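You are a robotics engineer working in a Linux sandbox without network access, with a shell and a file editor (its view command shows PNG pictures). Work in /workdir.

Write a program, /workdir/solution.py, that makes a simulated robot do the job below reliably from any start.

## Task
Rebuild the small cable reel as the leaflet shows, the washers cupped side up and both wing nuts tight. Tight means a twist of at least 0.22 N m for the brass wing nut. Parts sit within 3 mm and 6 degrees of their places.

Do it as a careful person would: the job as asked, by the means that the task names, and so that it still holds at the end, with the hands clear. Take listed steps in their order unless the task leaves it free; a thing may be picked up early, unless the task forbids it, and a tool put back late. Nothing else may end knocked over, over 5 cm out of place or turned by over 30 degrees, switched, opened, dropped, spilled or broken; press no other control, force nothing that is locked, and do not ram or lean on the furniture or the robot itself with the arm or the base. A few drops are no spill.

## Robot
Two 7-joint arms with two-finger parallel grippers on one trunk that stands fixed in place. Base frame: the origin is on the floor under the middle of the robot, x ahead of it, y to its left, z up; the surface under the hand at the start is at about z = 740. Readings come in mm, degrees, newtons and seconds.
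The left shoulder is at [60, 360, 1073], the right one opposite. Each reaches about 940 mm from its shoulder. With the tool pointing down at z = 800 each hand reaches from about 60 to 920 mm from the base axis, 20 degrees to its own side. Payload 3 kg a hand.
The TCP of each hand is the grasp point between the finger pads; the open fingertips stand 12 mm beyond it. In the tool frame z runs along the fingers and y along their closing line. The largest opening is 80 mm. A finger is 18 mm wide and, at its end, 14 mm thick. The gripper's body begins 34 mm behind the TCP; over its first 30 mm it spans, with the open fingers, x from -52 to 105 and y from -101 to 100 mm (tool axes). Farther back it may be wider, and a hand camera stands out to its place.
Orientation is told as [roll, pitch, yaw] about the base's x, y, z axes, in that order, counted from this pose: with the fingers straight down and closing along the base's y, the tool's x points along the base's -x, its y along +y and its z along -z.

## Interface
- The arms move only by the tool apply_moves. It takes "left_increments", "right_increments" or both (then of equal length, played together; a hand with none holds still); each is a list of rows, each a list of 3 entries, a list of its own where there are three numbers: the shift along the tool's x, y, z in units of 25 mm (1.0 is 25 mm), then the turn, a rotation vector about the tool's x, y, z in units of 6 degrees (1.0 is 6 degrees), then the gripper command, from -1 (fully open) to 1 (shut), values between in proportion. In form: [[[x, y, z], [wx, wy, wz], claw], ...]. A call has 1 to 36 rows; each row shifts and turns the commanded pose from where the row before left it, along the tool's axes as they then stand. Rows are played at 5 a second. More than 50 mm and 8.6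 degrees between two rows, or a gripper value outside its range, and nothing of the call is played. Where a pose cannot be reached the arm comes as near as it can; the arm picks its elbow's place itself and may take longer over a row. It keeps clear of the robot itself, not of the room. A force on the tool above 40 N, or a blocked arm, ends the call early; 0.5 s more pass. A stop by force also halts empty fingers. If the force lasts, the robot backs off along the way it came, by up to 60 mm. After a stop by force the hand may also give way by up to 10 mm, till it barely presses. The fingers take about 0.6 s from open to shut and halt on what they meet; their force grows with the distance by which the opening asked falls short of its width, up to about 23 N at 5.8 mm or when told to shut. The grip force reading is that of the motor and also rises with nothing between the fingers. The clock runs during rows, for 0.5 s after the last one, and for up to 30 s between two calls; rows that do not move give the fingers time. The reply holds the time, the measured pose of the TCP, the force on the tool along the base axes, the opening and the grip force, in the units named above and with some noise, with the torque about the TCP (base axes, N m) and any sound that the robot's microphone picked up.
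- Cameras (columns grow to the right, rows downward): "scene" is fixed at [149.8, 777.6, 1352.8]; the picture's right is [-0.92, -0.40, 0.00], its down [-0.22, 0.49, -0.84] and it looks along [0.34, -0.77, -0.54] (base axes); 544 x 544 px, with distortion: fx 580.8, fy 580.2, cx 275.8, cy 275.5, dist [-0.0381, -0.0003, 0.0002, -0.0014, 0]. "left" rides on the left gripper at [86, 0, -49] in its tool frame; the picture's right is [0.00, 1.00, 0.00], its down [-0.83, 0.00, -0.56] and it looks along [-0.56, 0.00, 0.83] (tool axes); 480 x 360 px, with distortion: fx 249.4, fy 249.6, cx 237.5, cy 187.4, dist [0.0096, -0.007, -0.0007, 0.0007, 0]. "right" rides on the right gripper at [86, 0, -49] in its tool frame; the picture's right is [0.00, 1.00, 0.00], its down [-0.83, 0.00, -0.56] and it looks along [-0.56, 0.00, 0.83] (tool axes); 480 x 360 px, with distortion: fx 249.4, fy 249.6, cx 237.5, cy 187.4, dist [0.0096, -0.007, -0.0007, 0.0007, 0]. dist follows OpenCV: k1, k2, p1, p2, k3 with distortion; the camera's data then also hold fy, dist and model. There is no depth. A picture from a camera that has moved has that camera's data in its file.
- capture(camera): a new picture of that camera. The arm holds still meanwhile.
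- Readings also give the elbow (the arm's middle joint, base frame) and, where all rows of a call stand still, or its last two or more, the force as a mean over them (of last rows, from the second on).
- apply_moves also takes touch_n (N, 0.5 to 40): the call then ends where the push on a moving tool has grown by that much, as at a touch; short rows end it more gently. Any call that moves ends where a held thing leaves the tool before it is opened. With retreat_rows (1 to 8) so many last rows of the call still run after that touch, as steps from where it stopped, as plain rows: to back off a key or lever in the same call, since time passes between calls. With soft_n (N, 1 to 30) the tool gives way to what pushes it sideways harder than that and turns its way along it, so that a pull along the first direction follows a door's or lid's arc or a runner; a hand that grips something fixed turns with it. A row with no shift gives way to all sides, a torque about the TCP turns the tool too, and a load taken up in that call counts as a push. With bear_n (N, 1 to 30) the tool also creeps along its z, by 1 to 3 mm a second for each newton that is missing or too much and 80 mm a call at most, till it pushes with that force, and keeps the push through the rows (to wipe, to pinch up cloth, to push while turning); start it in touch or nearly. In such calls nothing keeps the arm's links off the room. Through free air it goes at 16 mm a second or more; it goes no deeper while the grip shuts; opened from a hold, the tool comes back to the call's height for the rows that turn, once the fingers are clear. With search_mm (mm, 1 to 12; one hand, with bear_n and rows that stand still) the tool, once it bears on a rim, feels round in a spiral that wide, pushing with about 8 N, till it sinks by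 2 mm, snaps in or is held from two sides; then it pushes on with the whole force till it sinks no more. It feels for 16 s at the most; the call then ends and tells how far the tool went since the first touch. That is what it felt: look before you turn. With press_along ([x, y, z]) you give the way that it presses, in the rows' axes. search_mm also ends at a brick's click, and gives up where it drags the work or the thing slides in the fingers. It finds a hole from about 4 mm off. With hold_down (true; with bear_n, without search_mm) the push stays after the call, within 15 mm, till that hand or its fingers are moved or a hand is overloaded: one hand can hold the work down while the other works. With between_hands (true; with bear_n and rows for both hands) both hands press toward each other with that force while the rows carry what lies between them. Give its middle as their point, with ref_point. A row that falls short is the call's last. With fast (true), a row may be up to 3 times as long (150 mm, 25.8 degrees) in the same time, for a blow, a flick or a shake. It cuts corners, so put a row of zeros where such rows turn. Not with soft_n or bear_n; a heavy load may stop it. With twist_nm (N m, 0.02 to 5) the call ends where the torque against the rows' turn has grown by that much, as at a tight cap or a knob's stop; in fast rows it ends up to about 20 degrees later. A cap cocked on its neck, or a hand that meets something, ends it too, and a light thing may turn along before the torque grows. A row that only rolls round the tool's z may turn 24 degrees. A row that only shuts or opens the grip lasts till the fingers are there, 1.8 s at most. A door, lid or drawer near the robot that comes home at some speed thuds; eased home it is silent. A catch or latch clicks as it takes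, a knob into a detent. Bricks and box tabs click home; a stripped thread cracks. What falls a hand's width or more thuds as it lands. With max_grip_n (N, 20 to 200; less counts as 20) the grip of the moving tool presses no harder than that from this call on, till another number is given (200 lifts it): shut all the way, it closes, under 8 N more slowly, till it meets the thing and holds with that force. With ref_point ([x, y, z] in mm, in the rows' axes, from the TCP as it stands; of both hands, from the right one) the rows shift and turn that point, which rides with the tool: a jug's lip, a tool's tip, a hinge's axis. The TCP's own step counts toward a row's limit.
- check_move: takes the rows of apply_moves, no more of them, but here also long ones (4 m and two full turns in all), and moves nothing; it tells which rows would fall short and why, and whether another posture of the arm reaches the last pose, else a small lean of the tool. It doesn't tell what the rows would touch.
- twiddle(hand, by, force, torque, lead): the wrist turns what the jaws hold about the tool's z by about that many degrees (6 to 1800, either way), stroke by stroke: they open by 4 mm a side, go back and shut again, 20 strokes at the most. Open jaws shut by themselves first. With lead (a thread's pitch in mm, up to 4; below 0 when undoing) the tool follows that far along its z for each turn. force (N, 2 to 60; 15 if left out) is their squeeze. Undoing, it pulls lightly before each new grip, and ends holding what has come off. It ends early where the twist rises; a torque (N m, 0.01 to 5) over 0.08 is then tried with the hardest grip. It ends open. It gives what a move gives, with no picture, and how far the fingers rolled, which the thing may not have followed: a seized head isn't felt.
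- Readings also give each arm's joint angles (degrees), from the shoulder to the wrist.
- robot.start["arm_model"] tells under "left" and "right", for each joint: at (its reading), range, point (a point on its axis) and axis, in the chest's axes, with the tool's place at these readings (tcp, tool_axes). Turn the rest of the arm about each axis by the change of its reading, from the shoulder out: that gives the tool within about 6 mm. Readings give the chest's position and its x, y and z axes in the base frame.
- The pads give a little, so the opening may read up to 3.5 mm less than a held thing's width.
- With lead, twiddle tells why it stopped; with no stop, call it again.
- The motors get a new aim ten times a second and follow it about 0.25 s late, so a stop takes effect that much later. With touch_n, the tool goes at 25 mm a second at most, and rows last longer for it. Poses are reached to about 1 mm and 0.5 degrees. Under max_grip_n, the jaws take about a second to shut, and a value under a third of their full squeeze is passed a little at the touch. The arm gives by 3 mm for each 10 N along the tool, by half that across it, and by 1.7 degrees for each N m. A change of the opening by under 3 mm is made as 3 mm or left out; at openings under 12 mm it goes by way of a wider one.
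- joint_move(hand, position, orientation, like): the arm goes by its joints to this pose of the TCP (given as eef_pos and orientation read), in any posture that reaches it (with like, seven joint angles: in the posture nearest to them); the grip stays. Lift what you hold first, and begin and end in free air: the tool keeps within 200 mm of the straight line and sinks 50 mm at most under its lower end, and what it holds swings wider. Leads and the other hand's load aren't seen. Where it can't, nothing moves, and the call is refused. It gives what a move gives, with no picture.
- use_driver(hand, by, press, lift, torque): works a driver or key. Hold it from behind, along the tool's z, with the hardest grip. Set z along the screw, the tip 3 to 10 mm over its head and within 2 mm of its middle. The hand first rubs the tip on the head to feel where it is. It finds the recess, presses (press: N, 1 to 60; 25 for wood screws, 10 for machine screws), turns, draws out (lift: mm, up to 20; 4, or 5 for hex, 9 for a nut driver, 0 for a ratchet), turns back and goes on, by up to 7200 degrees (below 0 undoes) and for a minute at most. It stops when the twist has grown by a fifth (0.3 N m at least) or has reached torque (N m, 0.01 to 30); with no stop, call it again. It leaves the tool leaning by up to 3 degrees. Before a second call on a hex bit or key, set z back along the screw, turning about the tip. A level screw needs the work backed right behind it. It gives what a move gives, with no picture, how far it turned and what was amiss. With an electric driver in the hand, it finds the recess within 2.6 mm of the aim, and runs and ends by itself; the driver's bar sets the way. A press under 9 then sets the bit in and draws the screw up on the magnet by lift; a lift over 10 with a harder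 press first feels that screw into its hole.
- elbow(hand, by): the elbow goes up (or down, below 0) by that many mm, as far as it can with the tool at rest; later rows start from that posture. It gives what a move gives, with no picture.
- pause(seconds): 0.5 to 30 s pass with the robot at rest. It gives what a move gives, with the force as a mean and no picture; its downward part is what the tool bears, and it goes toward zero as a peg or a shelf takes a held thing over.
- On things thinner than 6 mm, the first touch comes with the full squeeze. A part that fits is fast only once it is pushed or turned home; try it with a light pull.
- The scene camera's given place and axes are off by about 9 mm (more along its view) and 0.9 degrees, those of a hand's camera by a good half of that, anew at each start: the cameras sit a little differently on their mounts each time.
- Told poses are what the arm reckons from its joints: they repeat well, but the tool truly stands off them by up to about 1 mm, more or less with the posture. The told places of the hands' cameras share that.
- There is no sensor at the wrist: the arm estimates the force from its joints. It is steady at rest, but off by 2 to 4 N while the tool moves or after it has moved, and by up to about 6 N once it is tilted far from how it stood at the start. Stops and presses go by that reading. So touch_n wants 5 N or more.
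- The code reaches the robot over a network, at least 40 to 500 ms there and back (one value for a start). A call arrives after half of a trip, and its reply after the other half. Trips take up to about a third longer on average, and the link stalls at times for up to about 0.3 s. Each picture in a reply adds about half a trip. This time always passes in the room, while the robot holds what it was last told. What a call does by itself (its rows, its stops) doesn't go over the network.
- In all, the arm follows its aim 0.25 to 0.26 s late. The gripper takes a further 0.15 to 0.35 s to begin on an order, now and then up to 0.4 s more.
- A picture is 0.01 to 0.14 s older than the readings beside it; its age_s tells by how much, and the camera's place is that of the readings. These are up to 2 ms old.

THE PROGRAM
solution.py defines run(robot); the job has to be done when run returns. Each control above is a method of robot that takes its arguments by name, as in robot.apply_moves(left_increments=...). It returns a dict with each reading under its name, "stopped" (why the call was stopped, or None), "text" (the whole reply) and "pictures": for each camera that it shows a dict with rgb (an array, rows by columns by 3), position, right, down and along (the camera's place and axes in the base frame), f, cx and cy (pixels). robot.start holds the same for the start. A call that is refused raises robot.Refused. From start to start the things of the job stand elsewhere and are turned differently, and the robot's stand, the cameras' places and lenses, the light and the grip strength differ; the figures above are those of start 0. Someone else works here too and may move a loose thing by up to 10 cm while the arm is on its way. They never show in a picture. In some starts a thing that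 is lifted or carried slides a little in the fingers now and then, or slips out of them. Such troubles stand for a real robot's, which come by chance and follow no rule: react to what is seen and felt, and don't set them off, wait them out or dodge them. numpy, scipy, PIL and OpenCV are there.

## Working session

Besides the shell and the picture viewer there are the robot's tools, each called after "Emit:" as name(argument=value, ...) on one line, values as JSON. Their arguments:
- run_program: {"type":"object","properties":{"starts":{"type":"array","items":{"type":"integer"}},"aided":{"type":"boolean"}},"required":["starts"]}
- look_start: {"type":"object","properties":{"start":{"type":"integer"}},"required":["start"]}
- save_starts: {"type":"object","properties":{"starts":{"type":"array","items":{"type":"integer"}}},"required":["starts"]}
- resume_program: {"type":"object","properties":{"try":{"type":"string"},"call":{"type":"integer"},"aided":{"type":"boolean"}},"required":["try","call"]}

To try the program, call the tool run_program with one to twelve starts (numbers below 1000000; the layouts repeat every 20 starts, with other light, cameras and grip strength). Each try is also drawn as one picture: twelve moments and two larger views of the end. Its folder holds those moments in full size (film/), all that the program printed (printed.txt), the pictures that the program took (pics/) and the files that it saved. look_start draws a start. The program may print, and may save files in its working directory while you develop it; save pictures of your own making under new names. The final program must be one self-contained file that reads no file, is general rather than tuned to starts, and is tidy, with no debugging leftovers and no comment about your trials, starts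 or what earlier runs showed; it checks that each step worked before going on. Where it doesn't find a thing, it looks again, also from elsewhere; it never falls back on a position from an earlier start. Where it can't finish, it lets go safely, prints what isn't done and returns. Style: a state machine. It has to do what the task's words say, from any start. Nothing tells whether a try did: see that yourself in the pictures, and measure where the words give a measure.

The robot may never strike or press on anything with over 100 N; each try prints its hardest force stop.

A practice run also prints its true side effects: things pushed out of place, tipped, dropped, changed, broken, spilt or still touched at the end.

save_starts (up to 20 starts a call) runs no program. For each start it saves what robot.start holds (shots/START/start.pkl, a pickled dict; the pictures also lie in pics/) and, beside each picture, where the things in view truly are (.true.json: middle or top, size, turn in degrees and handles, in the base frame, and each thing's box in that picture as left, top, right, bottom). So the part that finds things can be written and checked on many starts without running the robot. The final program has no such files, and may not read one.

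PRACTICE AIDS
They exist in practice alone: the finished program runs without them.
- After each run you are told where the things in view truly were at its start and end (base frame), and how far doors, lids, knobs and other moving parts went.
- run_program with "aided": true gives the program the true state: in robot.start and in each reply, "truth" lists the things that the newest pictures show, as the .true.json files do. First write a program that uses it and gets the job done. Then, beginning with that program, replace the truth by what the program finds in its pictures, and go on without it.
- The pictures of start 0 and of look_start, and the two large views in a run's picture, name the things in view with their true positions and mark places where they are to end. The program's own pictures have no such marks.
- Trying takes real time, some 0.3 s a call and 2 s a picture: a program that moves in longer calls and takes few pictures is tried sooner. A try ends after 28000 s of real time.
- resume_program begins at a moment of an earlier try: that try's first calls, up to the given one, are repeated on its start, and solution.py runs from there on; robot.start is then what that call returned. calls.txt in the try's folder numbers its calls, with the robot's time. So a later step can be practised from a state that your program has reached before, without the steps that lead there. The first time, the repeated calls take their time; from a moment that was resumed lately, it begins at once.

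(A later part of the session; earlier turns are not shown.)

```bash
cd /workdir && cat src/c_parts.py
```

```text
# ---------------------------------------------------------------- the parts (mm)

TABLE = 740.0
BOARD_HEIGHT = 9.0
FLANGE_RADIUS, FLANGE_THICKNESS = 100.0, 12.0
SLOT_CIRCLE, BOLT_OFFSET = 58.0, 34.0
BASE_HEIGHT = 17.0
STAND_HEIGHT = 44.0
BOLT_LENGTH = 109.0
STAVE_BODY, STAVE_WIDTH, STAVE_THICKNESS = 80.0, 46.0, 12.0
TENON_LENGTH, TENON_WIDTH = 11.0, 28.0
WASHER_RADIUS, WASHER_HEIGHT = 18.0, 5.0
RACK_HEIGHT = 12.0
RACK_PLACES = [(x, y) for x in (-60.0, 60.0) for y in (-68.0, 0.0, 68.0)]
PEG_ROW, PEG_PLACES, PEG_HEIGHT = -112.0, (82.0, 30.0, -27.0, -80.0), 15.0
STAND_PLACE, STAND_RADIUS = 45.0, 42.5

LYING_FLAT = (15, 15, 0, 0, 0, 10)


def slot_pose(flange, number):
    """Slot 0 lies behind a bolt; x points outward."""
    return flange @ Pose(SLOT_CIRCLE * toward(60.0 * number), yaw=60.0 * number)


def bolt_pose(flange, number):
    return flange @ Pose(BOLT_OFFSET * toward(180.0 * number))


def bolt_blocks(base):
    return [block(bolt_pose(base, k), (-5, -5, 0), (5, 5, BOLT_LENGTH + 1)) for k in (0, 1)]


def stave_blocks(stave):
    return [block(stave, (-7.5, -24.5, -1), (7.5, 24.5, STAVE_BODY + 1)),
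            block(stave, (-7.5, -15.5, -TENON_LENGTH - 1), (7.5, 15.5, STAVE_BODY + TENON_LENGTH + 1))]


class Flange(Model):
    """Origin in the middle of the upper face, x along the bolts."""

    def __init__(self, slots=range(6), holes=False):
        edges = [circle((0, 0, 0), 10.7, 14, True)]
        edges += [rectangle(slot_pose(Pose((0, 0, 0)), k), 6.35, 14.3, True) for k in slots]
        edges += [circle((k * BOLT_OFFSET, 0, 0), 4.4, 8, True) for k in (-1, 1) if holes]
        self.openings = np.vstack(edges)
        self.rim = circle((0, 0, 0), FLANGE_RADIUS - 0.3, 100, False)

    def plane(self, view):
        return view.rgb[..., 2]

    def outline(self, eye):
        rim = self.rim.copy()
        wall_seen = (rim[:, :2] @ eye[:2] / FLANGE_RADIUS - FLANGE_RADIUS) / max(eye[2], 1.0)
        rim[wall_seen > 0, 2] = -FLANGE_THICKNESS
        return np.vstack([self.openings, rim[(wall_seen <= 0) | (wall_seen > 0.25)]])


def slot_contrast(view, pose):
    """How much darker the six slots are than the wood between them."""
    ring = np.array([turn(yaw=30.0 * k) @ (SLOT_CIRCLE + k % 2 * d, (1 - k % 2) * d, 0) for k in range(12) for d in (-8, 0, 8)])
    light = view.sample(view.blue, pose.out(ring)).reshape(6, 2, 3).mean(2)
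    return float(np.mean(light[:, 1] - light[:, 0]))


def find_flange(view, near, half, model=Flange(), blocks=()):
    """A flange whose face lies at the height of the pose near; of its six like yaws, the nearest to that pose's."""
    cell = 4.0
    values, valid, points = view.plan(view.greyness, near.pos, half, cell)
    radius = np.hypot(*cell_grid(125.0, cell))
    score = match(values, valid, (radius > 70) & (radius < 95), (radius > 107) & (radius < 125))
    best, best_share = None, 0.55
    for i, j in peaks(score, 4, 15):
        guesses = [Pose(points[i, j] + (x, y, 0), yaw=near.yaw + yaw) for x in (-6, 0, 6) for y in (-6, 0, 6) for yaw in range(-30, 30, 3)]
        guess = max(guesses, key=lambda pose: slot_contrast(view, pose))
        pose, share = fit(model, [view], guess, (15, 15, 3, 0, 0, 10), (10, 7, 4, 2, 1.5), blocks)
        if share > best_share and abs(pose.pos[2] - near.pos[2]) < 24:
            best, best_share = pose, share
    return best


def agree(views, flange):
    """Shifts the camera on its hand till the views show the flange in about one place; gives that pose."""
    sightings = [(view, find_flange(view, flange, 150.0)) for view in views]
    rows = [np.c_[np.eye(3), -view.told.axes, seen.pos - flange.pos] for view, seen in sightings if seen]
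    system = np.vstack(rows + [np.c_[np.diag([0.01, 0.01, 0.05, 0.1, 0.1, 0.1]), np.zeros(6)]])
    shifts = np.linalg.lstsq(system[:, :6], system[:, 6], rcond=None)[0]
    views[0].hand.camera_fix[:3] += shifts[3:]
    return flange.shifted(shifts[:3])


def bolt_contrast(views, flange):
    """How plainly the views show two bolts that stand on the flange's x axis."""
    total = []
    for view, k in itertools.product(views, (0, 1)):
        shank = bolt_pose(flange, k).out(np.outer(np.linspace(3, BOLT_LENGTH - 5, 30), UP))
        side = np.cross(UP, shank[0] - view.camera.pos)
        side *= 7.0 / max(norm(side), 1e-6)
        left, middle, right = (np.stack([view.sample(view.log[..., c], shank + s * side) for c in range(3)], 1) for s in (-1, 0, 1))
        total.append(np.median(np.minimum(np.abs(middle - left).max(1), np.abs(middle - right).max(1))))
    return np.mean(total)


def along_bolts(views, flange):
    """The flange's pose, turned by whole slots so that x runs through its two bolts."""
    return max((flange.turned(yaw) for yaw in (0, 60, -60)), key=lambda pose: bolt_contrast(views, pose))


def along_holes(views, flange):
    """The flange's pose, turned by whole slots so that x runs through its two bolt holes."""
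    def light(pose):
        return sum(view.sample(view.blue, np.array([bolt_pose(pose, k).pos for k in (0, 1)])).sum() for view in views)
    return min((flange.turned(yaw) for yaw in (0, 60, -60)), key=light)


class Board(Model):
    """Origin in the middle of the upper face, x along the long side."""

    def outline(self, eye):
        return rectangle(Pose((0, 0, 0)), 150.0, 110.0, False, 8.0)


def find_board(view, middle, half):
    """A board whose face lies at the height of middle."""
    cell = 5.0
    values, valid, points = view.plan(view.yellowness, middle, half, cell)
    values = np.clip((values - np.median(values[valid])) / 0.05, 0.0, 1.0).astype(np.float32) * valid
    values = cv2.morphologyEx(cv2.medianBlur(values, 3), cv2.MORPH_CLOSE, np.ones((11, 11)))
    x, y = cell_grid(215.0, cell)
    yaws = np.arange(-90.0, 90.0, 4.0)
    scores = []
    for yaw in yaws:
        c, s, _ = toward(yaw)
        outside = np.maximum(np.abs(c * x + s * y) - 150.0, np.abs(c * y - s * x) - 110.0)
        scores.append(match(values, valid, outside < -2, (outside > 2) & (outside < 24)))
    scores = np.array(scores)
    for i, j in peaks(scores.max(0), 2, 35):
        board, share = fit(Board(), [view], Pose(points[i, j], yaw=yaws[scores[:, i, j].argmax()]), LYING_FLAT, (8, 4, 2, 1.5))
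        dbg("  board", board.pos, board.yaw, share)
        if share > 0.55:
            return board
    return None


def stand_likeness(view, tray, last_seen):
    """How well the stand fits on this end of the flange board: by where it last was, else by its colour."""
    top = tray.out((STAND_PLACE, 0, STAND_HEIGHT - BOARD_HEIGHT))
    colour = np.median(view.sample(view.brassiness, np.vstack([disc(top, radius) for radius in (15, 25, 35)])))
    return colour - min(20.0, norm((top - last_seen)[:2]))


def rack_poses(board):
    return [board @ Pose((x, y, RACK_HEIGHT)) for x, y in RACK_PLACES]


class Stave(Model):
    """Origin between the lower shoulders, x through the thickness, y along the width."""

    def __init__(self, sunk):
        self.sunk = sunk

    def outline(self, eye):
        half, wide, narrow = STAVE_THICKNESS / 2, STAVE_WIDTH / 2 - 0.15, TENON_WIDTH / 2 - 0.15
        near = half if eye[0] > 0 else -half
        low, high = 2.0 - TENON_LENGTH, STAVE_BODY + TENON_LENGTH - 2.0
        edges = []
        for side in (-1, 1):
            out = (0, side, 0)
            for y, z0, z1 in ((wide, 0, STAVE_BODY), (narrow, STAVE_BODY + 4, high), (narrow, low, 0)):
                if z0 < 0 and self.sunk:
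                    continue
                x = -near if side * eye[1] > y else near
                edges.append(segment((x, side * y, z0), (x, side * y, z1), out, 2.5))
            edges.append(segment((near, side * narrow, 0), (near, side * wide, 0), -UP, 2.0))
            edges.append(segment((-near, side * (narrow + 2), STAVE_BODY), (-near, side * wide, STAVE_BODY), UP, 2.5))
        if not self.sunk:
            edges.append(segment((near, -narrow, low), (near, narrow, low), -UP, 2.0, 2.5))
        return np.vstack(edges)


class OpenReel(Flange):
    """The bolted flange with staves in some of its slots, seen from above."""

    def __init__(self, filled):
        super().__init__([k for k in range(6) if k not in filled])
        self.staves = [slot_pose(Pose((0, 0, 0)), k) for k in filled]

    def outline(self, eye):
        return np.vstack([super().outline(eye)] + [placed(Stave(True).outline(stave.into(eye))[::3], stave) for stave in self.staves])


class Drum(Model):
    """The bolted flange with all its staves, seen from the side."""
    either_way = True

    def plane(self, view):
        return view.rgb[..., 2]

    def outline(self, eye):
        staves = [slot_pose(Pose((0, 0, 0)), k) for k in range(6)]
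        edges = [Flange(()).outline(eye)[14:]]
        for stave in staves:
            if stave.into(eye)[0] > 20:
                edges.append(placed(segment((6, -23, 0), (6, 23, 0), -UP, 2.0), stave))
                edges += [placed(segment((6, y, 0), (6, y, 25), (0, y / 23, 0), 2.0), stave) for y in (-22.85, 22.85) if np.sign(y) * stave.into(eye)[1] < 23]
        edges = np.vstack(edges)
        return edges[edges[:, :2] @ eye[:2] > -20.0 * norm(eye[:2])]


def is_taken(view, place, blocks=()):
    """Whether a stave stands in this slot."""
    if not view.sees(place.out([(0, 0, 0), (0, 0, STAVE_BODY)])).all():
        raise Trouble("a slot is out of sight")
    beside = place.out([(0, y, z) for y in (-18, 18) for z in (0, STAVE_BODY / 2, STAVE_BODY)])
    return view.sample(view.brown, beside).mean() > 0.6 and fit(Stave(True), [view], place, (1, 1, 1, 1, 1, 1), (3, 2, 1.5), blocks)[1] > 0.55


class Washer(Model):
    """Origin in the middle of the rim, z out of the hollow."""

    def __init__(self):
        self.rim = circle((0, 0, 0), WASHER_RADIUS, 48, False)

    def plane(self, view):
        return view.rgb[..., 2] - view.rgb[..., 0] + 80.0

    def outline(self, eye):
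        return self.rim


def is_hollow_up(view, washer):
    """Whether the hole shows below the rim rather than above it."""
    side = np.cross(washer.axes[:, 2], view.camera.pos - washer.pos)

    def contrast(rise):
        points = washer.out((0, 0, rise)) + np.outer((-8, -1.5, 0, 1.5, 8), side / norm(side))
        colours = np.stack([view.sample(view.log[..., c], points) for c in range(3)], 1)
        return min(np.abs(colours[1:4].mean(0) - colours[k]).max() for k in (0, 4))
    dbg("  hollow", [round(float(contrast(r)), 2) for r in (-5, -4, -3, -2, -1, 0, 1, 2, 3, 4, 5)])
    return max(map(contrast, (-4, -3))) > max(map(contrast, (2, 3))) - 0.08


def find_washers(view, middle, half, blocks=()):
    """Poses of the washers that lie level at about the height of middle."""
    cell = 2.0
    values, valid, points = view.plan(view.greyness, middle, half, cell)
    radius = np.hypot(*cell_grid(28.0, cell))
    score = match(values, valid, (radius > 7) & (radius < 15), (radius > 21) & (radius < 28))
    washers = []
    for i, j in peaks(score - 0.12, 6, 12):
        washer, share = fit(Washer(), [view], Pose(points[i, j]), (5, 5, 3, 0, 0, 0), (4, 2, 1.5), blocks)
        if share > 0.7 and abs(washer.pos[2] - middle[2]) < 15:
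            washers.append(washer)
    return washers


# A wing nut's origin is the middle of its foot; x runs along the wings and z along the bore.
WING_OUTLINE = [(7.0, 3.5), (9.3, 3.4), (14.4, 6.1), (19.3, 13.0), (18.8, 18.7), (16.0, 20.6), (11.1, 19.7), (6.5, 12.3)]
NUT_PARTS = [np.vstack([circle((0, 0, 0), 8.1, 16, True), circle((0, 0, 11.2), 7.0, 16, True)])[:, :3]]
NUT_PARTS += [np.array([(side * x, y, z) for x, z in WING_OUTLINE for y in (-1.65, 1.65)]) for side in (-1, 1)]
NUT_MIDDLE = vec(0, 0, 10.0)
NUT_SPAN, WING_TIP_HEIGHT = 38.6, 16.0


def brass_patches(view, least):
    """For each patch of brass colour with at least so many pixels: its middle pixel and its mask."""
    brassiness = view.brassiness
    mask = (brassiness > 0.53) & (view.log[..., 0] > view.log[..., 1]) & (view.rgb[..., 1] > 25)
    mask = cv2.morphologyEx(mask.astype(np.uint8), cv2.MORPH_CLOSE, np.ones((5, 5)))
    count, labels, stats, middles = cv2.connectedComponentsWithStats(mask)
    patches = [(middles[k], labels == k) for k in range(1, count) if stats[k, cv2.CC_STAT_AREA] >= least]
    return [(middle, mask) for middle, mask in patches if np.percentile(brassiness[mask], 90) > 0.68]


def is_brass(view, point):
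    return any(norm(middle - view.project(point)) < 15.0 for middle, _ in brass_patches(view, 40))


class Silhouette:
    """The patch of brass that a view shows nearest to a point, to be compared with a wing nut in some pose."""

    def __init__(self, view, point, within):
        self.view = view
        scale = view.focal[0] / norm(point - view.camera.pos)
        expected = view.project(point)
        patches = [patch for patch in brass_patches(view, 60 * scale ** 2) if norm(patch[0] - expected) < within * scale]
        if not patches:
            raise Trouble("the wing nut is not where it was")
        self.middle, mask = min(patches, key=lambda patch: norm(patch[0] - expected))
        self.size = 2 * round(30 * scale)
        self.corner = np.round(self.middle).astype(int) - self.size // 2
        near = cv2.dilate(mask.astype(np.uint8), np.ones((5, 5)))
        self.brass = self.window(np.clip((view.brassiness - 0.39) / 0.28, 0, 1) * near)
        self.valid = self.window(np.ones(mask.shape))

    def window(self, image):
        shift = np.float32([[1, 0, -self.corner[0]], [0, 1, -self.corner[1]]])
        return cv2.warpAffine(image.astype(np.float32), shift, (self.size, self.size))

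    def difference(self, nut):
        fine = 3
        drawing = np.zeros((fine * self.size, fine * self.size), np.uint8)
        for part in NUT_PARTS:
            pixels = (self.view.project(nut.out(part)) - self.corner + 0.5) * fine - 0.5
            cv2.fillConvexPoly(drawing, cv2.convexHull(np.round(16 * pixels).astype(np.int32)), 255, cv2.LINE_AA, 4)
        drawing = cv2.resize(drawing, (self.size, self.size), interpolation=cv2.INTER_AREA).astype(np.float32) / 255
        return ((cv2.GaussianBlur(drawing, (0, 0), 1.0) - self.brass) * self.valid).ravel()


def nut_misfit(silhouettes, nut):
    return sum((s.difference(nut) ** 2).sum() for s in silhouettes) / sum(s.brass.sum() for s in silhouettes)


def fit_nut(silhouettes, nut, freedom, rounds=10):
    """Moves the nut about its middle till it covers the silhouettes; gives its pose and the share of them that is missed."""
    spread = np.array(freedom, float)
    middle, step = nut @ Pose(NUT_MIDDLE), np.zeros(6)

    def posed(values):
        return middle.nudged(values) @ Pose(-NUT_MIDDLE)

    def misses(values):
        return np.concatenate([s.difference(posed(values)) for s in silhouettes])

    probes = np.diag([0.3, 0.3, 0.3, 1.5, 1.5, 1.5])
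    for _ in range(rounds):
        slopes = np.stack([(misses(step + probe) - misses(step - probe)) / (2 * probe.sum()) for probe in probes], 1)
        step -= np.linalg.solve(slopes.T @ slopes + np.diag(2.0 / spread ** 2), slopes.T @ misses(step) + 2.0 * step / spread ** 2)
    return posed(step), nut_misfit(silhouettes, posed(step))


def find_nut(views, point):
    """The pose of the wing nut near the point, standing or lying, from views of it from two sides."""
    silhouettes = [Silhouette(view, point, 25.0) for view in views]
    middle = crossing([(s.view, s.middle) for s in silhouettes])
    postures = [turn(yaw=yaw) for yaw in range(0, 180, 15)]
    postures += [turn(tilt, 0, yaw) @ turn(yaw=roll) for yaw in range(0, 360, 15) for tilt, roll in ((90, -25), (90, 0), (90, 25), (120, 0))]
    guesses = sorted((Pose(middle, axes) @ Pose(-NUT_MIDDLE) for axes in postures), key=lambda nut: nut_misfit(silhouettes, nut))
    nut, misfit = min((fit_nut(silhouettes, guess, (9, 9, 9, 30, 30, 30)) for guess in guesses[:3]), key=lambda result: result[1])
    dbg("  nut found", nut.out(NUT_MIDDLE), nut.tilt, nut.yaw, nut.axes[2, 0], misfit)
    if misfit > 0.2:
        raise Trouble("the brass thing does not look like a wing nut")
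    return nut


# ---------------------------------------------------------------- room for the hand

def lattice(xs, ys, zs):
    return np.array(list(itertools.product(xs, ys, zs)), float)


def slab(pose, half_x, half_y, height=0.0):
    return pose.out(lattice((-half_x, half_x), (-half_y, half_y), (height,)))


def disc(middle, radius):
    return circle(middle, radius, 24, True)[:, :3]


HAND_BODY = np.vstack([lattice(np.linspace(-30, 30, 7), np.linspace(-100, 100, 21), (-34, -64, -94)),
                       lattice(np.linspace(-50, 105, 16), (-24, -12, 0, 12, 24), (-34, -64)),
                       disc((0, 0, -125), 55.0), disc((0, 0, -165), 55.0), disc((0, 0, -WRIST_BEHIND), WRIST_RADIUS)])
FINGER = np.vstack([lattice(np.linspace(-9, 9, 7), np.linspace(0, 14, 6), (FINGERTIP, 1.0)),
                    lattice(np.linspace(-12, 12, 7), (0, 7, 14, 21, 28), (-10, -22))])


class Relief:
    """How high the things on the table stand, on a grid of one millimetre."""
    CORNER, SIZE = vec(100, -750), (1000, 1500)

    def __init__(self, solids):
        self.fine = np.full(self.SIZE, TABLE, np.float32)
        for points in sorted(solids, key=lambda points: points[:, 2].max()):
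            cv2.fillConvexPoly(self.fine, cv2.convexHull(self.cells(points)[:, ::-1].copy()), float(points[:, 2].max()))
        self.coarse = cv2.dilate(self.fine, cv2.getStructuringElement(cv2.MORPH_ELLIPSE, (17, 17)))

    def cells(self, points):
        return np.clip(np.round(points[..., :2] - self.CORNER), 0, np.subtract(self.SIZE, 1)).astype(np.int32)

    def above(self, points, heights=None):
        """How far the lowest of the points, along their last axis but one, is above what lies under it."""
        cells = self.cells(points)
        return (points[..., 2] - (self.fine if heights is None else heights)[cells[..., 0], cells[..., 1]]).min(-1)

    def hit(self, view, pixel, height):
        """Where the pixel's ray first comes that near to what lies under it."""
        points = view.camera.pos + np.arange(60.0, 900.0)[:, None] * view.ray(pixel)
        return points[np.argmax(np.r_[self.above(points[:-1, None]) < height, True])]

    def room(self, tool, *gaps):
        """How far the hand could sink from this pose, with its fingers that far apart."""
        fingers = np.vstack([(FINGER + (0, gap / 2, 0)) * (1, side, 1) for gap in gaps for side in (-1, 1)])
        return float(min(self.above(tool.out(fingers)), self.above(tool.out(HAND_BODY), self.coarse) - 4.0))
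```

```bash
cd /workdir && cat src/g_washers.py; cat dev/hooks.py; cat dev/lg.sh
```

```text
    # ------------------------------------------------------------ washers

    def searching(self):
        """Views of the flange board, which is found anew, and then of the other places where a small part may lie."""
        hand = self.right
        middle = self.tray.out((-30, 0, 0)) if self.tray else at_height(self.stand, BOARD_FACE) - (70, 0, 0)
        for distance in (330, 440):
            view = hand.look_at(middle, distance, hand.bearing(middle), 15, CLEAR_HEIGHT + 10)
            tray = find_board(view, middle, 260.0)
            if tray:
                self.tray = max((tray, tray.turned(180)), key=lambda side: stand_likeness(view, side, self.stand))
                self.stand = self.stand_top
                break
        if self.tray is None:
            raise Trouble("the flange board is not to be seen")
        yield view
        for shift, yaw in (((0, -90, 0), 0), ((0, -90, 0), 70), ((140, -130, 0), 0), ((-90, -130, 0), 0), ((0, 110, 0), 40), ((60, -420, 0), 0)):
            target = self.base.pos + shift
            yield hand.look_at(target, 360, hand.bearing(target) + yaw, 10, CLEAR_HEIGHT + 10)

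    def go_over(self, hand, tool):
        """Goes to the pose at a height at which the hand clears what is on the way."""
        if not hand.is_close(tool.pos):
            hand.unwind(CLEAR_HEIGHT)
        relief, start, end = self.relief(), hand.angles, hand.angles_for(tool)
        height = max(hand.pos[2], tool.pos[2])
        way = [Pose(at_height(hand.pos + part * (tool.pos - hand.pos), height), tool_axes(start + part * (end - start))) for part in np.linspace(0, 1, 25)]
        hand.travel(tool, height + max(0.0, 30.0 - min(relief.room(pose, hand.gap, 40.0) for pose in way)))

    def tipping_plans(self, pitch, offset):
        """Ways to hold the thing over the stand with the hand tipped, that far from the middle toward the hand.

        Tipped in line with the forearm the wrist would flip over, so it is rather tipped across it.
        """
        for yaw in range(70, 191, 10):
            axes = tool_axes((0, pitch, self.right.bearing(self.stand_top) + yaw))
            yield 0.5 * abs(yaw - 110), Pose(self.stand_top - offset * at_height(axes[:, 2], 0) - axes @ self.held.pos, axes)

    def lower_onto_stand(self, plans, footing, outline):
        """Sets the footing of the held thing on the stand, by the best of the plans; each is a cost and a tool pose."""
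        hand, relief = self.right, self.relief()
        plans = [(cost, tool.raised(self.stand_top[2] - (tool @ self.held).out(footing)[:, 2].min())) for cost, tool in plans]
        plans.sort(key=lambda plan: plan[0] + hand.strain(plan[1]) - 8.0 * min(0.0, relief.room(plan[1], hand.gap, hand.gap + 14)))
        for cost, tool in plans[:12]:
            dbg("  put", cost, tool.pos, hand.angles_for(tool), hand.stretch(tool), relief.room(tool, hand.gap, hand.gap + 14))
            tool = tool.raised(-min(0.0, relief.above((tool @ self.held).out(outline)), relief.room(tool, hand.gap)))
            upright = Pose(tool.pos + 50 * UP, tool_axes((0, 0, hand.angles_for(tool)[2])))
            if hand.reaches(upright, tool.raised(50), tool):
                break
        else:
            raise Trouble("the hand cannot set the part on the stand")
        self.go_over(hand, upright)
        hand.travel(tool.raised(50), upright.pos[2])
        hand.steer(tool.raised(18))
        hand.feel(tool.raised(-2), 1.5, 5.0)
        dbg("  down", hand.true_pos - tool.pos)
        place = hand.tool @ self.held
        self.release(hand, 15.0)
        hand.go(hand.aim.raised(60), step=15)
        return place

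    def put_down(self):
        """Lays a small part that cannot be placed as it is held on the stand, to be taken anew."""
        bulk = lattice((-12, 12), (-12, 12), (-2, 2))
        self.lower_onto_stand(self.tipping_plans(0.0, 0.0), bulk, bulk)
        return "check_small_parts"

    def is_on_bolt(self, point, numbers):
        return any(norm(point - self.bolt_tip(k) + 6 * UP) < 20.0 for k in numbers)

    def check_small_parts(self):
        self.back_off(self.right)
        view = self.locate_reel(self.right)
        if self.held:
            errand, self.errand = self.errand, "put_down"
            return errand
        self.nuts_on = [k for k in (0, 1) if is_brass(view, self.bolt_tip(k))]
        self.washers_on = [k for k in (0, 1) if k in self.nuts_on or self.has_washer(view, k)]
        dbg("  on", self.washers_on, self.nuts_on)
        return self.next_small_part()

    def next_small_part(self):
        if len(self.washers_on) < 2:
            return "find_washer"
        if set(self.nuts_on) - set(self.nuts_tight):
            return "run_down"
        return "find_nut" if len(self.nuts_on) < 2 else "tighten"

    def has_washer(self, view, number):
        place = Pose(self.bolt_tip(number) - 12 * UP)
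        washer, share = fit(Washer(), [view], place, (2, 2, 2, 4, 4, 0), (5, 3, 2, 1.5), bolt_blocks(self.base))
        dbg("  washer placed", washer.pos - place.pos, washer.tilt, share)
        return share > 0.55 and norm(washer.pos - place.pos) < 4.0

    def find_washer(self):
        for view in self.searching():
            levels = (BOARD_FACE + 8, self.stand_top[2] + 5, self.reel.pos[2] + 5)
            washers = [washer for z in levels for washer in find_washers(view, view.on_level(view.centre, z), 220.0)]
            washers = [washer for washer in washers if not self.is_on_bolt(washer.pos, self.washers_on)]
            dbg("  washers", [w.pos for w in washers])
            if washers:
                washers.sort(key=lambda washer: norm(washer.pos - self.base.pos))
                self.place, self.beside = washers[-1].pos, [disc(washer.pos, WASHER_RADIUS) for washer in washers[:-1]]
                return "take_washer"
        raise Trouble("no washer is to be seen")

    def washer_grip(self, washer):
        relief, width, easy = self.relief(*self.beside), 2 * WASHER_RADIUS, self.right.easy_yaw(washer.pos)
        grips = []
        for yaw in range(-135, 136, 15):
            tool = Pose(washer.pos + 4.0 * UP, tool_axes((0, 0, easy + yaw)))
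            rise = max(0.0, -relief.room(tool, width, width + 10))
            grips.append((self.right.strain(tool) + 0.05 * abs(yaw) + 10.0 * rise, tool.raised(rise), rise))
        cost, tool, rise = min(grips, key=lambda grip: grip[0])
        dbg("  washer grip", cost, rise, tool.yaw)
        if rise > 8.0:
            raise Trouble("there is no room to take the washer")
        return tool, rise > 0

    def take_washer(self):
        hand = self.right
        tool, _ = self.washer_grip(Pose(self.place))
        hand.set_gap(2 * WASHER_RADIUS + 10)
        hand.travel(tool.raised(40), CLEAR_HEIGHT)
        washer, share = fit(Washer(), [hand.look()], Pose(self.place), (5, 5, 5, 2, 2, 0), (12, 6, 3, 2, 1.5))
        dbg("  washer seen", washer.pos, washer.tilt, share)
        if share < 0.55:
            raise Trouble("the washer is not where it was")
        tool, grounded = self.washer_grip(washer)
        hand.go(tool.at(hand.pos[2]))
        hand.steer(tool.raised(14))
        hand.feel(tool.raised(-2.0 * grounded), 2.0, 5.0)
        self.grip(hand, washer, 2 * WASHER_RADIUS, "set_washer")
        hand.go(hand.aim.raised(25), step=10)
        return "set_washer"

    def sight_held_washer(self, view):
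        if not self.sight_held(view, Washer(), (2, 2, 2, 4, 4, 0), 0.5):
            raise Trouble("the washer is not to be seen in the fingers")

    def tip_washer(self):
        """Tips a washer that lies hollow side down in the fingers, against the stand's edge."""
        hand, relief = self.right, self.relief()
        reach, sink = 11.5, 12.5
        tools = [Pose(self.stand_top + (STAND_RADIUS + reach) * toward(yaw), tool_axes((0, 0, yaw))) for yaw in range(0, 360, 10)]
        tools = [Pose(tool.pos - tool.axes @ self.held.pos, tool.axes) for tool in tools]
        tool = min(tools, key=lambda tool: hand.strain(tool) - min(10.0, relief.room(tool.raised(-sink), hand.gap)))
        self.go_over(hand, tool.raised(20))
        hand.steer(tool.raised(8))
        hand.feel(tool.raised(-sink), 2.0, 20.0)
        tipped = math.degrees(math.atan2(tool.pos[2] - hand.true_pos[2], reach))
        dbg("  flip", hand.true_pos, hand.read("ft_force"), tipped)
        self.held, self.errand = Pose(self.held.pos, turn(pitch=tipped) @ self.held.axes), "flip_washer"
        hand.go(hand.aim.raised(30), step=10)
        return "flip_washer"

    def flip_washer(self):
        """Tips the washer on past upright, and lets it fall over on the stand."""
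        rim = disc((0, 0, 0), WASHER_RADIUS)
        self.lower_onto_stand(self.tipping_plans(STEEPEST_PITCH, -10.0), rim, rim)
        return "find_washer"

    def sight_reel(self, view, blocks=()):
        blocks = [*blocks, *bolt_blocks(self.base), *[block(Pose(self.bolt_tip(k)), (-18, -18, -17), (18, 18, -11)) for k in self.washers_on]]
        seen, share = fit(Flange(), [view], self.reel, (6, 6, 1, 0, 0, 4), (14, 8, 4, 2, 1.5), blocks)
        dbg("  reel seen", seen.pos - self.reel.pos, wrap(seen.yaw - self.reel.yaw), share)
        if share < 0.55:
            raise Trouble("the reel is not where it was")
        self.base = seen.raised(-REEL_HEIGHT)

    def over_bolt(self, number, rise, yaw):
        """The tool pose that holds the thing level, its origin that far above the bolt's tip."""
        axes = tool_axes((0, 0, yaw))
        up = axes @ self.held.axes[:, 2]
        axes = spin(np.degrees(np.cross(up, UP))) @ axes
        return Pose(self.bolt_tip(number) + rise * UP - axes @ self.held.pos, axes)

    def set_washer(self):
        hand, number = self.right, min({0, 1} - set(self.washers_on))
        view = hand.look()
        self.sight_held_washer(view)
        if not is_hollow_up(view, view.tool @ self.held):
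            return "tip_washer"
        yaw = hand.bearing(self.base.pos) + 15
        self.go_over(hand, self.over_bolt(number, 40, yaw))
        view = hand.look()
        self.sight_held_washer(view)
        self.sight_reel(view, [block(view.tool @ self.held, (-19, -19, -5), (19, 19, 1))])
        hand.steer(self.over_bolt(number, 16, yaw))
        self.slip_over(hand, lambda rise: self.over_bolt(number, rise, yaw), 7.0, -5.0, -7.0, 5.0)
        self.release(hand)
        hand.go(hand.aim.raised(45), step=15)
        if not self.has_washer(hand.look(), number):
            raise Trouble("the washer does not lie round its bolt")
        self.washers_on.append(number)
        return self.next_small_part()

import pickle as _pk
_log = open('log.txt', 'w')
def dbg(*a):
    print(*[round(float(x), 2) if isinstance(x, float) else x for x in a], file=_log, flush=True)
np.set_printoptions(precision=2, suppress=True, linewidth=200)
_call = Link.call
_n = [0]
def _logged(self, name, **a):
    r = _call(self, name, **a)
    _n[0] += 1
    if name == 'capture':
        pic = dict(r['pictures'][a['camera']])
        rd = {k: v for k, v in self.reading.items() if k not in ('pictures', 'arm_model', 'text')}
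        h = getattr(_job[0], a['camera'], None) if _job else None
        _pk.dump({'pic': pic, 'reading': rd, 'side': a['camera'], 'fix': h and h.camera_fix, 'cast': h and h.colour_cast, 'mount': h and (h.mount.pos, h.mount.axes)}, open(f'v{_n[0]:03d}.pkl', 'wb'))
        dbg(f'   #{_n[0]} capture {a["camera"]}')
        _watch(r)
    elif name != 'check_move':
        for s in ('left', 'right'):
            if f'{s}_increments' in a or a.get('hand') == s or name == 'pause':
                g = lambda k: self.reading[f'{s}_{k}']
                opt = {k: (np.round(v, 1).tolist() if isinstance(v, list) else v) for k, v in a.items() if 'increments' not in k}
                dbg(f'   #{_n[0]} t{self.reading["clock"]} {name[:5]} {s[0]} n{len(a.get(s + "_increments", []))} p{g("eef_pos")} o{g("orientation")} F{g("ft_force")} T{g("torque")} g{g("finger_gap")}/{g("grasp_force")} j{[round(x) for x in g("joint angles")]} e{[round(x) for x in g("elbow")]}'.replace(', ', ','), opt or '')
        for l in r['text'].split('\n'):
            if not l.startswith(('left_', 'right_', 'clock', 'chest', 'left joints allow', 'right joints allow', 'truth', 'head pan', 'stops so far')): dbg('      >>', l[:400])
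    return r
Link.call = _logged
_job = []
_known = []
def _watch(r):
    for t in r.get('truth') or []:
        c = np.array(t['centre']); same = [k for k in _known if k[0] == t['name'] and norm(k[1] - c) < 6]
        if same: same[0][1] = c
        else:
            _known.append([t['name'], c])
            if _n[0] > 0 and (c[2] < 815 or 'leaf' in t['name']): dbg('   NEW', _n[0], t['name'], c, t['yaw'], t['tilt'])
def truth(link, name):
    return [t for t in link.reading['truth'] if name in t['name']]
def _flat(x):
    if isinstance(x, Pose): return ('POSE', x.pos.tolist(), x.axes.tolist())
    if isinstance(x, np.ndarray): return ('ARR', x.tolist())
    if isinstance(x, (list, tuple)): return [_flat(y) for y in x]
    if isinstance(x, dict): return {k: _flat(y) for k, y in x.items()}
    if isinstance(x, (np.floating, np.integer, np.bool_)): return x.item()
    return x
def _unflat(x):
    if isinstance(x, tuple) and x[0] == 'POSE': return Pose(x[1], x[2])
    if isinstance(x, tuple) and x[0] == 'ARR': return np.array(x[1])
    if isinstance(x, list): return [_unflat(y) for y in x]
    if isinstance(x, dict): return {k: _unflat(y) for k, y in x.items()}
    return x
def _note(job, state):
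    dbg('STATE', state, 'after call', _n[0])
    d = {k: v for k, v in job.__dict__.items() if k not in ('link', 'left', 'right', 'pair')}
    hs = {s: {k: v for k, v in getattr(job, s).__dict__.items() if k != 'link'} for s in ('left', 'right')}
    open(f'state{_n[0]:03d}.txt', 'w').write(repr(_flat({'state': state, 'job': d, 'hands': hs, 'n': _n[0]})))
def _make(robot, saved):
    if not saved:
        _watch(robot.start); job = Job(robot); _job.append(job); return job, None
    saved = _unflat(saved)
    robot.start['pictures'] = {s: dict(position=[0, 0, 0], right=[1, 0, 0], down=[0, 1, 0], along=[0, 0, 1]) for s in ('left', 'right')}
    job = Job(robot); job.__dict__.update(saved['job'])
    for s in ('left', 'right'): getattr(job, s).__dict__.update(saved['hands'][s])
    _n[0] = saved['n']; _job.append(job)
    return job, saved['state']
#!/bin/bash
# usage: lg.sh run [width] -> notes only
grep -vE "^   #|head pan|changed by as much|approached as far as the arm can: row 1$" /workdir/runs/$1/log.txt | cut -c1-${2:-170}
```

```bash
cd /workdir && ls runs | tail -8 && grep -n "STATE" runs/042_start0/log.txt | tail -20 && awk '/STATE run_down/{c++} c==1' runs/042_start0/log.txt | grep -v capture | sed -E 's/ j\[.*e\[[-0-9,]*\]//' | cut -c1-170 | head -90
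```

```text
041_start8
041_start9
042_start0
042_start10
042_start13
042_start16
042_start3
042_start8
283:STATE find_washer after call 164
288:STATE take_washer after call 166
299:STATE set_washer after call 173
316:STATE find_nut after call 182
321:STATE take_nut after call 184
337:STATE lay_nut after call 194
349:STATE take_nut after call 202
366:STATE lay_nut after call 212
378:STATE take_nut after call 220
395:STATE stand_nut after call 230
411:STATE take_nut after call 239
428:STATE set_nut after call 249
453:STATE run_down after call 263
656:STATE find_nut after call 419
661:STATE take_nut after call 421
677:STATE set_nut after call 431
695:STATE run_down after call 441
931:STATE tighten after call 614
1035:STATE finish after call 676
1052:STATE None after call 687
STATE run_down after call 263
   #264 t562.1 apply r n11 p[483.3,44.0,941.5] o[0.0,3.9,48.3] F[-0.6,-2.2,2.0] T[0.15,-0.25,-0.02] g52.9/0.0 
   #266 t566.3 apply r n13 p[472.9,44.1,941.4] o[-0.2,4.5,138.1] F[-1.8,-0.4,1.7] T[0.11,-0.23,-0.02] g52.9/0.0 
  reel seen [-0.35 -0.51  0.36] -0.07 0.94
  nut on bolt [ 0.09  1.29 -9.31] 2.46 13.82 0.2815796
   #268 t570.2 apply r n11 p[477.8,39.1,907.7] o[0.1,0.0,-161.3] F[-1.7,0.9,1.5] T[-0.01,-0.15,0.02] g52.9/0.0 
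   #269 t571.8 apply r n3 p[478.7,38.6,875.1] o[0.1,0.0,-161.3] F[-0.5,0.7,1.4] T[-0.19,-0.16,0.04] g52.9/0.0 
   #270 t573.4 apply r n3 p[479.2,40.2,875.3] o[0.1,0.0,-161.3] F[-1.1,0.0,0.9] T[-0.1,-0.2,-0.02] g52.9/0.0 
   #271 t575.1 apply r n1 p[479.6,40.0,875.4] o[0.2,0.0,-161.3] F[0.2,-0.8,1.7] T[-0.1,-0.21,-0.05] g14.8/23.1 
   #272 t576.9 apply r n4 p[479.6,40.0,875.3] o[0.0,0.3,-161.3] F[-2.5,-4.3,15.3] T[-0.09,-0.23,-0.06] g14.8/23.0 
   #273 t578.7 apply r n4 p[480.2,40.4,875.2] o[0.0,0.4,-161.3] F[-2.9,-4.9,20.9] T[-0.13,-0.23,-0.07] g14.8/22.5 
   #274 t583.0 apply r n15 p[480.2,40.3,874.7] o[0.2,-0.2,18.7] F[-4.0,-5.7,21.1] T[0.12,-0.18,-0.04] g14.8/22.5 {'twist_nm': 0.3}
  stroke 0 [480.2  40.3 874.7] [-4.  -5.7 21.1] -0.04 14.8
   #275 t584.4 apply r n2 p[479.3,40.0,874.7] o[0.1,0.0,18.4] F[-0.9,-1.6,1.0] T[0.19,-0.15,0.02] g14.8/22.5 
   #276 t586.0 apply r n1 p[479.3,39.9,874.6] o[0.1,0.0,18.4] F[-1.0,-1.1,0.2] T[0.14,-0.1,-0.04] g52.9/0.0 
   #277 t591.7 apply r n24 p[478.9,40.1,875.4] o[0.1,0.1,-161.5] F[-1.9,0.8,2.4] T[-0.2,-0.25,-0.13] g52.9/0.0 
   #278 t593.3 apply r n3 p[479.5,38.6,874.1] o[0.1,0.0,-161.0] F[-1.8,1.5,3.1] T[-0.2,-0.24,-0.09] g52.9/0.1 
   #279 t595.0 apply r n1 p[479.5,38.9,874.5] o[0.1,0.1,-161.0] F[-2.1,2.4,3.8] T[-0.21,-0.3,-0.06] g14.8/23.2 
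   #280 t596.7 apply r n4 p[480.0,39.5,874.5] o[0.1,0.2,-161.0] F[-5.1,-1.7,17.7] T[-0.28,-0.26,-0.07] g14.8/22.9 
   #281 t598.5 apply r n4 p[480.1,39.7,874.5] o[0.0,0.3,-161.0] F[-4.8,-2.3,21.9] T[-0.29,-0.26,-0.05] g14.8/23.1 
   #282 t603.2 apply r n15 p[480.3,39.1,874.0] o[0.1,-0.2,18.5] F[-3.2,-2.5,20.4] T[-0.05,-0.17,-0.05] g14.8/23.0 {'twist_nm': 0.3}
  stroke 1 [480.3  39.1 874. ] [-3.2 -2.5 20.4] -0.05 14.8
   #283 t604.6 apply r n2 p[479.9,38.7,874.4] o[0.1,0.1,18.6] F[0.6,1.9,1.6] T[-0.01,-0.19,-0.05] g14.8/22.8 
   #284 t606.1 apply r n1 p[479.9,38.8,874.3] o[0.1,0.1,18.6] F[-1.4,1.0,1.5] T[-0.06,-0.25,-0.06] g52.9/0.0 
   #285 t611.9 apply r n24 p[479.6,38.5,874.9] o[0.1,0.1,-161.7] F[-2.2,-0.1,1.6] T[0.04,-0.33,0.02] g52.9/0.0 
   #286 t613.4 apply r n3 p[479.2,39.6,873.9] o[0.1,0.0,-161.2] F[-1.5,-0.7,1.5] T[0.1,-0.26,0.04] g52.9/0.2 
   #287 t615.0 apply r n1 p[479.3,39.6,874.1] o[0.1,0.1,-161.2] F[-1.2,-0.6,2.4] T[0.05,-0.29,0.06] g14.8/23.1 
   #288 t616.9 apply r n4 p[479.7,40.0,873.8] o[0.1,0.2,-161.2] F[-4.7,-3.5,16.4] T[-0.11,-0.29,0.07] g14.8/23.2 
   #289 t618.6 apply r n4 p[480.5,40.7,874.0] o[0.1,0.4,-161.2] F[-4.2,-4.5,19.8] T[-0.1,-0.31,0.08] g14.8/23.0 
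   #290 t622.5 apply r n15 p[480.5,40.0,873.2] o[0.1,-0.3,18.7] F[-3.5,-4.4,21.4] T[0.05,-0.07,-0.04] g14.8/23.1 {'twist_nm': 0.3}
  stroke 2 [480.5  40.  873.2] [-3.5 -4.4 21.4] -0.04 14.8
   #291 t623.8 apply r n2 p[480.0,39.6,874.0] o[-0.1,-0.1,18.7] F[2.2,-0.7,-0.6] T[0.13,-0.06,-0.08] g14.8/23.1 
   #292 t625.5 apply r n1 p[479.8,39.6,874.0] o[0.0,-0.1,18.4] F[0.1,-0.2,0.0] T[0.03,0.01,-0.11] g52.9/0.1 
   #293 t631.3 apply r n24 p[479.4,40.1,874.7] o[0.3,0.3,-161.6] F[-1.6,0.4,3.4] T[-0.03,-0.29,-0.08] g52.9/0.1 
   #294 t632.8 apply r n3 p[479.6,39.0,872.6] o[-0.2,-0.3,-161.1] F[-1.2,0.6,2.7] T[-0.01,-0.13,0.02] g52.9/0.1 
   #295 t634.9 apply r n1 p[479.6,39.2,872.7] o[-0.2,-0.3,-161.1] F[-1.2,1.1,2.6] T[0.01,-0.16,0.03] g15.2/23.0 
   #296 t636.6 apply r n4 p[479.8,39.5,871.0] o[-0.2,0.0,-161.1] F[-2.5,-0.9,13.0] T[-0.05,-0.26,0.06] g14.8/22.5 
   #297 t638.3 apply r n4 p[480.2,39.3,868.6] o[-0.3,0.0,-161.1] F[-3.7,-1.3,15.5] T[-0.05,-0.21,0.02] g14.4/23.5 
   #298 t640.1 apply r n4 p[480.3,39.6,867.4] o[-0.3,0.0,-161.2] F[-3.7,-1.6,17.8] T[-0.11,-0.18,0.0] g14.4/22.9 
   #299 t641.9 apply r n4 p[480.5,39.8,867.4] o[-0.2,0.0,-161.2] F[-5.0,-2.5,21.3] T[-0.14,-0.18,0.01] g14.4/23.6 
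   #300 t646.2 apply r n15 p[479.7,39.6,866.7] o[-0.3,-0.3,18.5] F[-4.4,-1.4,20.1] T[-0.16,-0.18,-0.04] g14.4/22.7 {'twist_nm': 0.3}
  stroke 3 [479.7  39.6 866.7] [-4.4 -1.4 20.1] -0.04 14.4
   #301 t648.3 apply r n2 p[479.5,38.7,867.0] o[-0.4,0.1,18.6] F[-0.4,0.9,1.3] T[-0.13,-0.05,-0.07] g14.4/22.8 
   #302 t650.5 apply r n1 p[479.5,38.6,867.8] o[0.1,0.1,18.6] F[-1.3,0.3,2.3] T[-0.07,-0.08,-0.08] g52.5/0.0 
   #303 t656.3 apply r n24 p[479.2,39.0,874.3] o[0.1,0.1,-161.6] F[-2.5,-0.7,2.9] T[0.05,-0.4,-0.11] g52.5/0.0 
   #304 t657.8 apply r n3 p[479.3,39.2,872.4] o[0.1,0.1,-161.2] F[-1.9,-0.8,2.4] T[0.05,-0.33,0.0] g52.5/0.1 
   #305 t659.7 apply r n1 p[479.3,39.1,872.5] o[0.1,0.1,-161.2] F[-1.9,-1.2,2.0] T[0.05,-0.38,-0.01] g14.4/23.2 
   #306 t661.4 apply r n4 p[479.7,39.3,870.6] o[0.1,0.3,-161.2] F[-4.1,-3.4,13.8] T[-0.01,-0.38,-0.02] g14.4/23.6 
   #307 t663.1 apply r n4 p[480.3,39.3,868.4] o[0.0,0.4,-161.2] F[-3.1,-2.7,14.8] T[0.01,-0.38,0.01] g14.4/23.1 
   #308 t664.8 apply r n4 p[480.5,39.5,866.7] o[0.0,0.4,-161.2] F[-3.7,-3.5,16.4] T[0.07,-0.37,0.02] g14.4/22.7 
   #309 t666.6 apply r n4 p[480.7,39.7,866.7] o[0.0,0.4,-161.2] F[-4.8,-4.0,20.3] T[0.0,-0.34,0.05] g14.4/22.7 
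   #310 t670.5 apply r n15 p[480.7,39.8,866.2] o[0.1,-0.3,18.4] F[-5.2,-4.2,21.9] T[0.0,-0.21,-0.07] g14.4/23.3 {'twist_nm': 0.3}
  stroke 4 [480.7  39.8 866.2] [-5.2 -4.2 21.9] -0.07 14.4
   #311 t672.7 apply r n2 p[479.4,38.8,867.6] o[0.1,0.1,18.5] F[-1.9,-0.8,0.1] T[0.01,-0.15,-0.11] g14.4/23.3 
   #312 t675.0 apply r n1 p[479.6,38.8,867.9] o[-0.1,-0.1,18.4] F[-1.4,-1.1,0.6] T[0.14,-0.16,-0.07] g52.5/0.0 
   #313 t680.7 apply r n24 p[479.4,38.6,875.1] o[0.3,0.2,-161.8] F[-1.1,-0.6,2.0] T[0.06,-0.18,-0.06] g52.5/0.1 
   #314 t682.2 apply r n3 p[479.0,39.9,871.5] o[-0.1,0.1,-161.3] F[-0.4,0.6,2.2] T[-0.04,-0.09,0.08] g52.5/0.1 
   #315 t684.0 apply r n1 p[479.0,40.0,871.6] o[-0.1,0.1,-161.3] F[-0.3,0.6,2.3] T[-0.03,-0.08,0.07] g14.4/22.7 
   #316 t685.7 apply r n4 p[479.5,40.0,869.9] o[-0.3,0.3,-161.3] F[-3.6,-0.6,14.0] T[-0.05,-0.06,0.07] g14.4/23.1 
   #317 t687.4 apply r n4 p[480.1,40.3,868.0] o[-0.3,0.4,-161.4] F[-2.3,-1.9,16.6] T[-0.03,-0.16,0.1] g14.4/22.7 
   #318 t689.1 apply r n4 p[480.1,40.6,866.9] o[-0.3,0.4,-161.4] F[-2.8,-2.5,18.3] T[-0.09,-0.16,0.05] g14.4/23.0 
   #319 t690.8 apply r n4 p[480.4,40.5,866.4] o[-0.3,0.4,-161.4] F[-3.3,-3.2,19.4] T[-0.07,-0.14,0.04] g14.4/23.1 
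   #320 t699.6 apply r n33 p[482.5,41.2,866.0] o[0.1,-0.6,18.2] F[1.4,1.2,18.1] T[-0.12,-0.33,0.0] g14.4/23.4 {'twist_nm': 0.3}
  stroke 5 [482.5  41.2 866. ] [ 1.4  1.2 18.1] 0.0 14.4
   #321 t701.8 apply r n2 p[480.1,39.7,869.3] o[0.2,-0.2,18.2] F[-2.3,-1.1,1.7] T[0.2,-0.38,-0.17] g14.4/24.1 
   #322 t704.3 apply r n1 p[480.0,39.8,869.2] o[-0.3,-0.2,18.2] F[-1.9,-1.2,3.0] T[0.11,-0.23,-0.08] g52.5/0.0 
   #323 t710.1 apply r n24 p[479.7,39.6,873.5] o[0.2,0.1,-161.7] F[-0.8,1.8,2.0] T[-0.16,-0.14,-0.13] g52.5/0.1 
   #324 t711.6 apply r n3 p[478.9,39.1,871.0] o[-0.3,0.1,-161.2] F[-0.7,0.7,2.6] T[-0.06,-0.15,-0.02] g52.5/0.1 
   #325 t713.1 apply r n1 p[478.8,39.5,871.3] o[-0.3,0.1,-161.2] F[-0.4,2.2,3.0] T[-0.08,-0.11,-0.05] g14.4/22.9 
   #326 t714.8 apply r n4 p[479.1,39.6,870.7] o[-0.4,0.3,-161.2] F[-5.1,0.0,16.6] T[-0.11,-0.16,-0.06] g14.4/22.8 
   #327 t716.5 apply r n4 p[479.7,39.9,869.2] o[-0.4,0.3,-161.2] F[-3.9,0.4,16.4] T[-0.1,-0.15,-0.02] g14.4/23.1 
   #328 t718.2 apply r n4 p[479.8,40.0,866.2] o[-0.2,0.4,-161.3] F[-0.9,-0.7,15.9] T[-0.11,-0.1,-0.06] g14.4/23.6 
   #329 t720.0 apply r n4 p[479.9,40.0,866.1] o[-0.2,0.4,-161.3] F[-2.5,-2.0,20.0] T[-0.11,-0.08,-0.07] g14.4/22.7 
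   #330 t732.4 apply r n33 p[483.9,38.4,866.2] o[0.0,-0.6,18.1] F[4.6,0.5,17.5] T[-0.3,-0.26,0.13] g14.4/23.5 {'twist_nm': 0.3}
  stroke 6 [483.9  38.4 866.2] [ 4.6  0.5 17.5] 0.13 14.4
   #331 t734.5 apply r n2 p[478.8,39.8,868.2] o[0.1,-0.4,18.3] F[-1.5,-0.2,1.0] T[0.13,-0.39,-0.08] g14.4/22.9 
   #332 t736.9 apply r n1 p[479.0,39.7,868.2] o[0.1,0.1,18.3] F[-0.8,-0.6,3.2] T[0.12,-0.24,-0.03] g52.5/0.0 
   #333 t742.6 apply r n24 p[478.7,39.2,872.6] o[0.0,0.2,-161.9] F[-1.9,-1.8,2.2] T[0.13,-0.29,0.0] g52.5/0.1 
   #334 t744.1 apply r n3 p[479.4,39.6,871.0] o[0.0,-0.3,-161.1] F[-2.0,-1.4,1.9] T[0.09,-0.27,0.0] g52.5/0.2 
   #335 t745.7 apply r n1 p[479.5,39.9,871.2] o[0.0,-0.2,-161.0] F[-1.3,-0.6,2.1] T[0.15,-0.23,0.03] g14.1/23.0 
   #336 t747.4 apply r n4 p[479.8,40.1,870.9] o[-0.1,-0.1,-161.0] F[-5.6,-3.4,18.6] T[0.09,-0.17,0.01] g14.1/22.3 
   #337 t749.1 apply r n4 p[479.7,40.1,870.9] o[-0.1,0.0,-161.0] F[-5.4,-4.1,20.5] T[0.1,-0.17,0.0] g14.1/23.4 
   #338 t756.6 apply r n33 p[479.8,40.4,870.4] o[0.0,-0.1,18.2] F[-5.3,-3.0,21.6] T[0.06,-0.17,0.08] g14.1/22.9 {'twist_nm': 0.3}
  stroke 7 [479.8  40.4 870.4] [-5.3 -3.  21.6] 0.08 14.1
   #339 t758.0 apply r n2 p[479.3,39.0,870.6] o[-0.1,0.2,18.1] F[-0.9,-1.5,-1.5] T[0.22,-0.1,-0.01] g14.1/23.0 
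   #340 t759.9 apply r n1 p[479.7,39.1,870.4] o[-0.1,0.1,18.1] F[-0.3,-2.0,2.8] T[0.17,-0.15,0.0] g52.2/0.1 
   #341 t765.6 apply r n24 p[479.8,39.5,872.2] o[0.2,0.4,-161.7] F[-1.7,-0.4,2.5] T[-0.08,-0.19,0.01] g52.2/0.1 
   #342 t767.1 apply r n3 p[479.4,38.7,870.1] o[-0.1,-0.2,-161.4] F[-1.6,-0.3,3.0] T[-0.05,-0.16,0.01] g52.2/0.1 
   #343 t769.0 apply r n1 p[479.3,38.8,870.1] o[-0.1,-0.2,-161.4] F[-1.6,-0.2,3.2] T[-0.05,-0.17,0.0] g14.4/23.5 
   #344 t770.8 apply r n4 p[479.8,39.0,868.3] o[-0.1,0.0,-161.4] F[-3.2,-3.5,13.6] T[-0.08,-0.16,0.07] g14.4/22.8 
```

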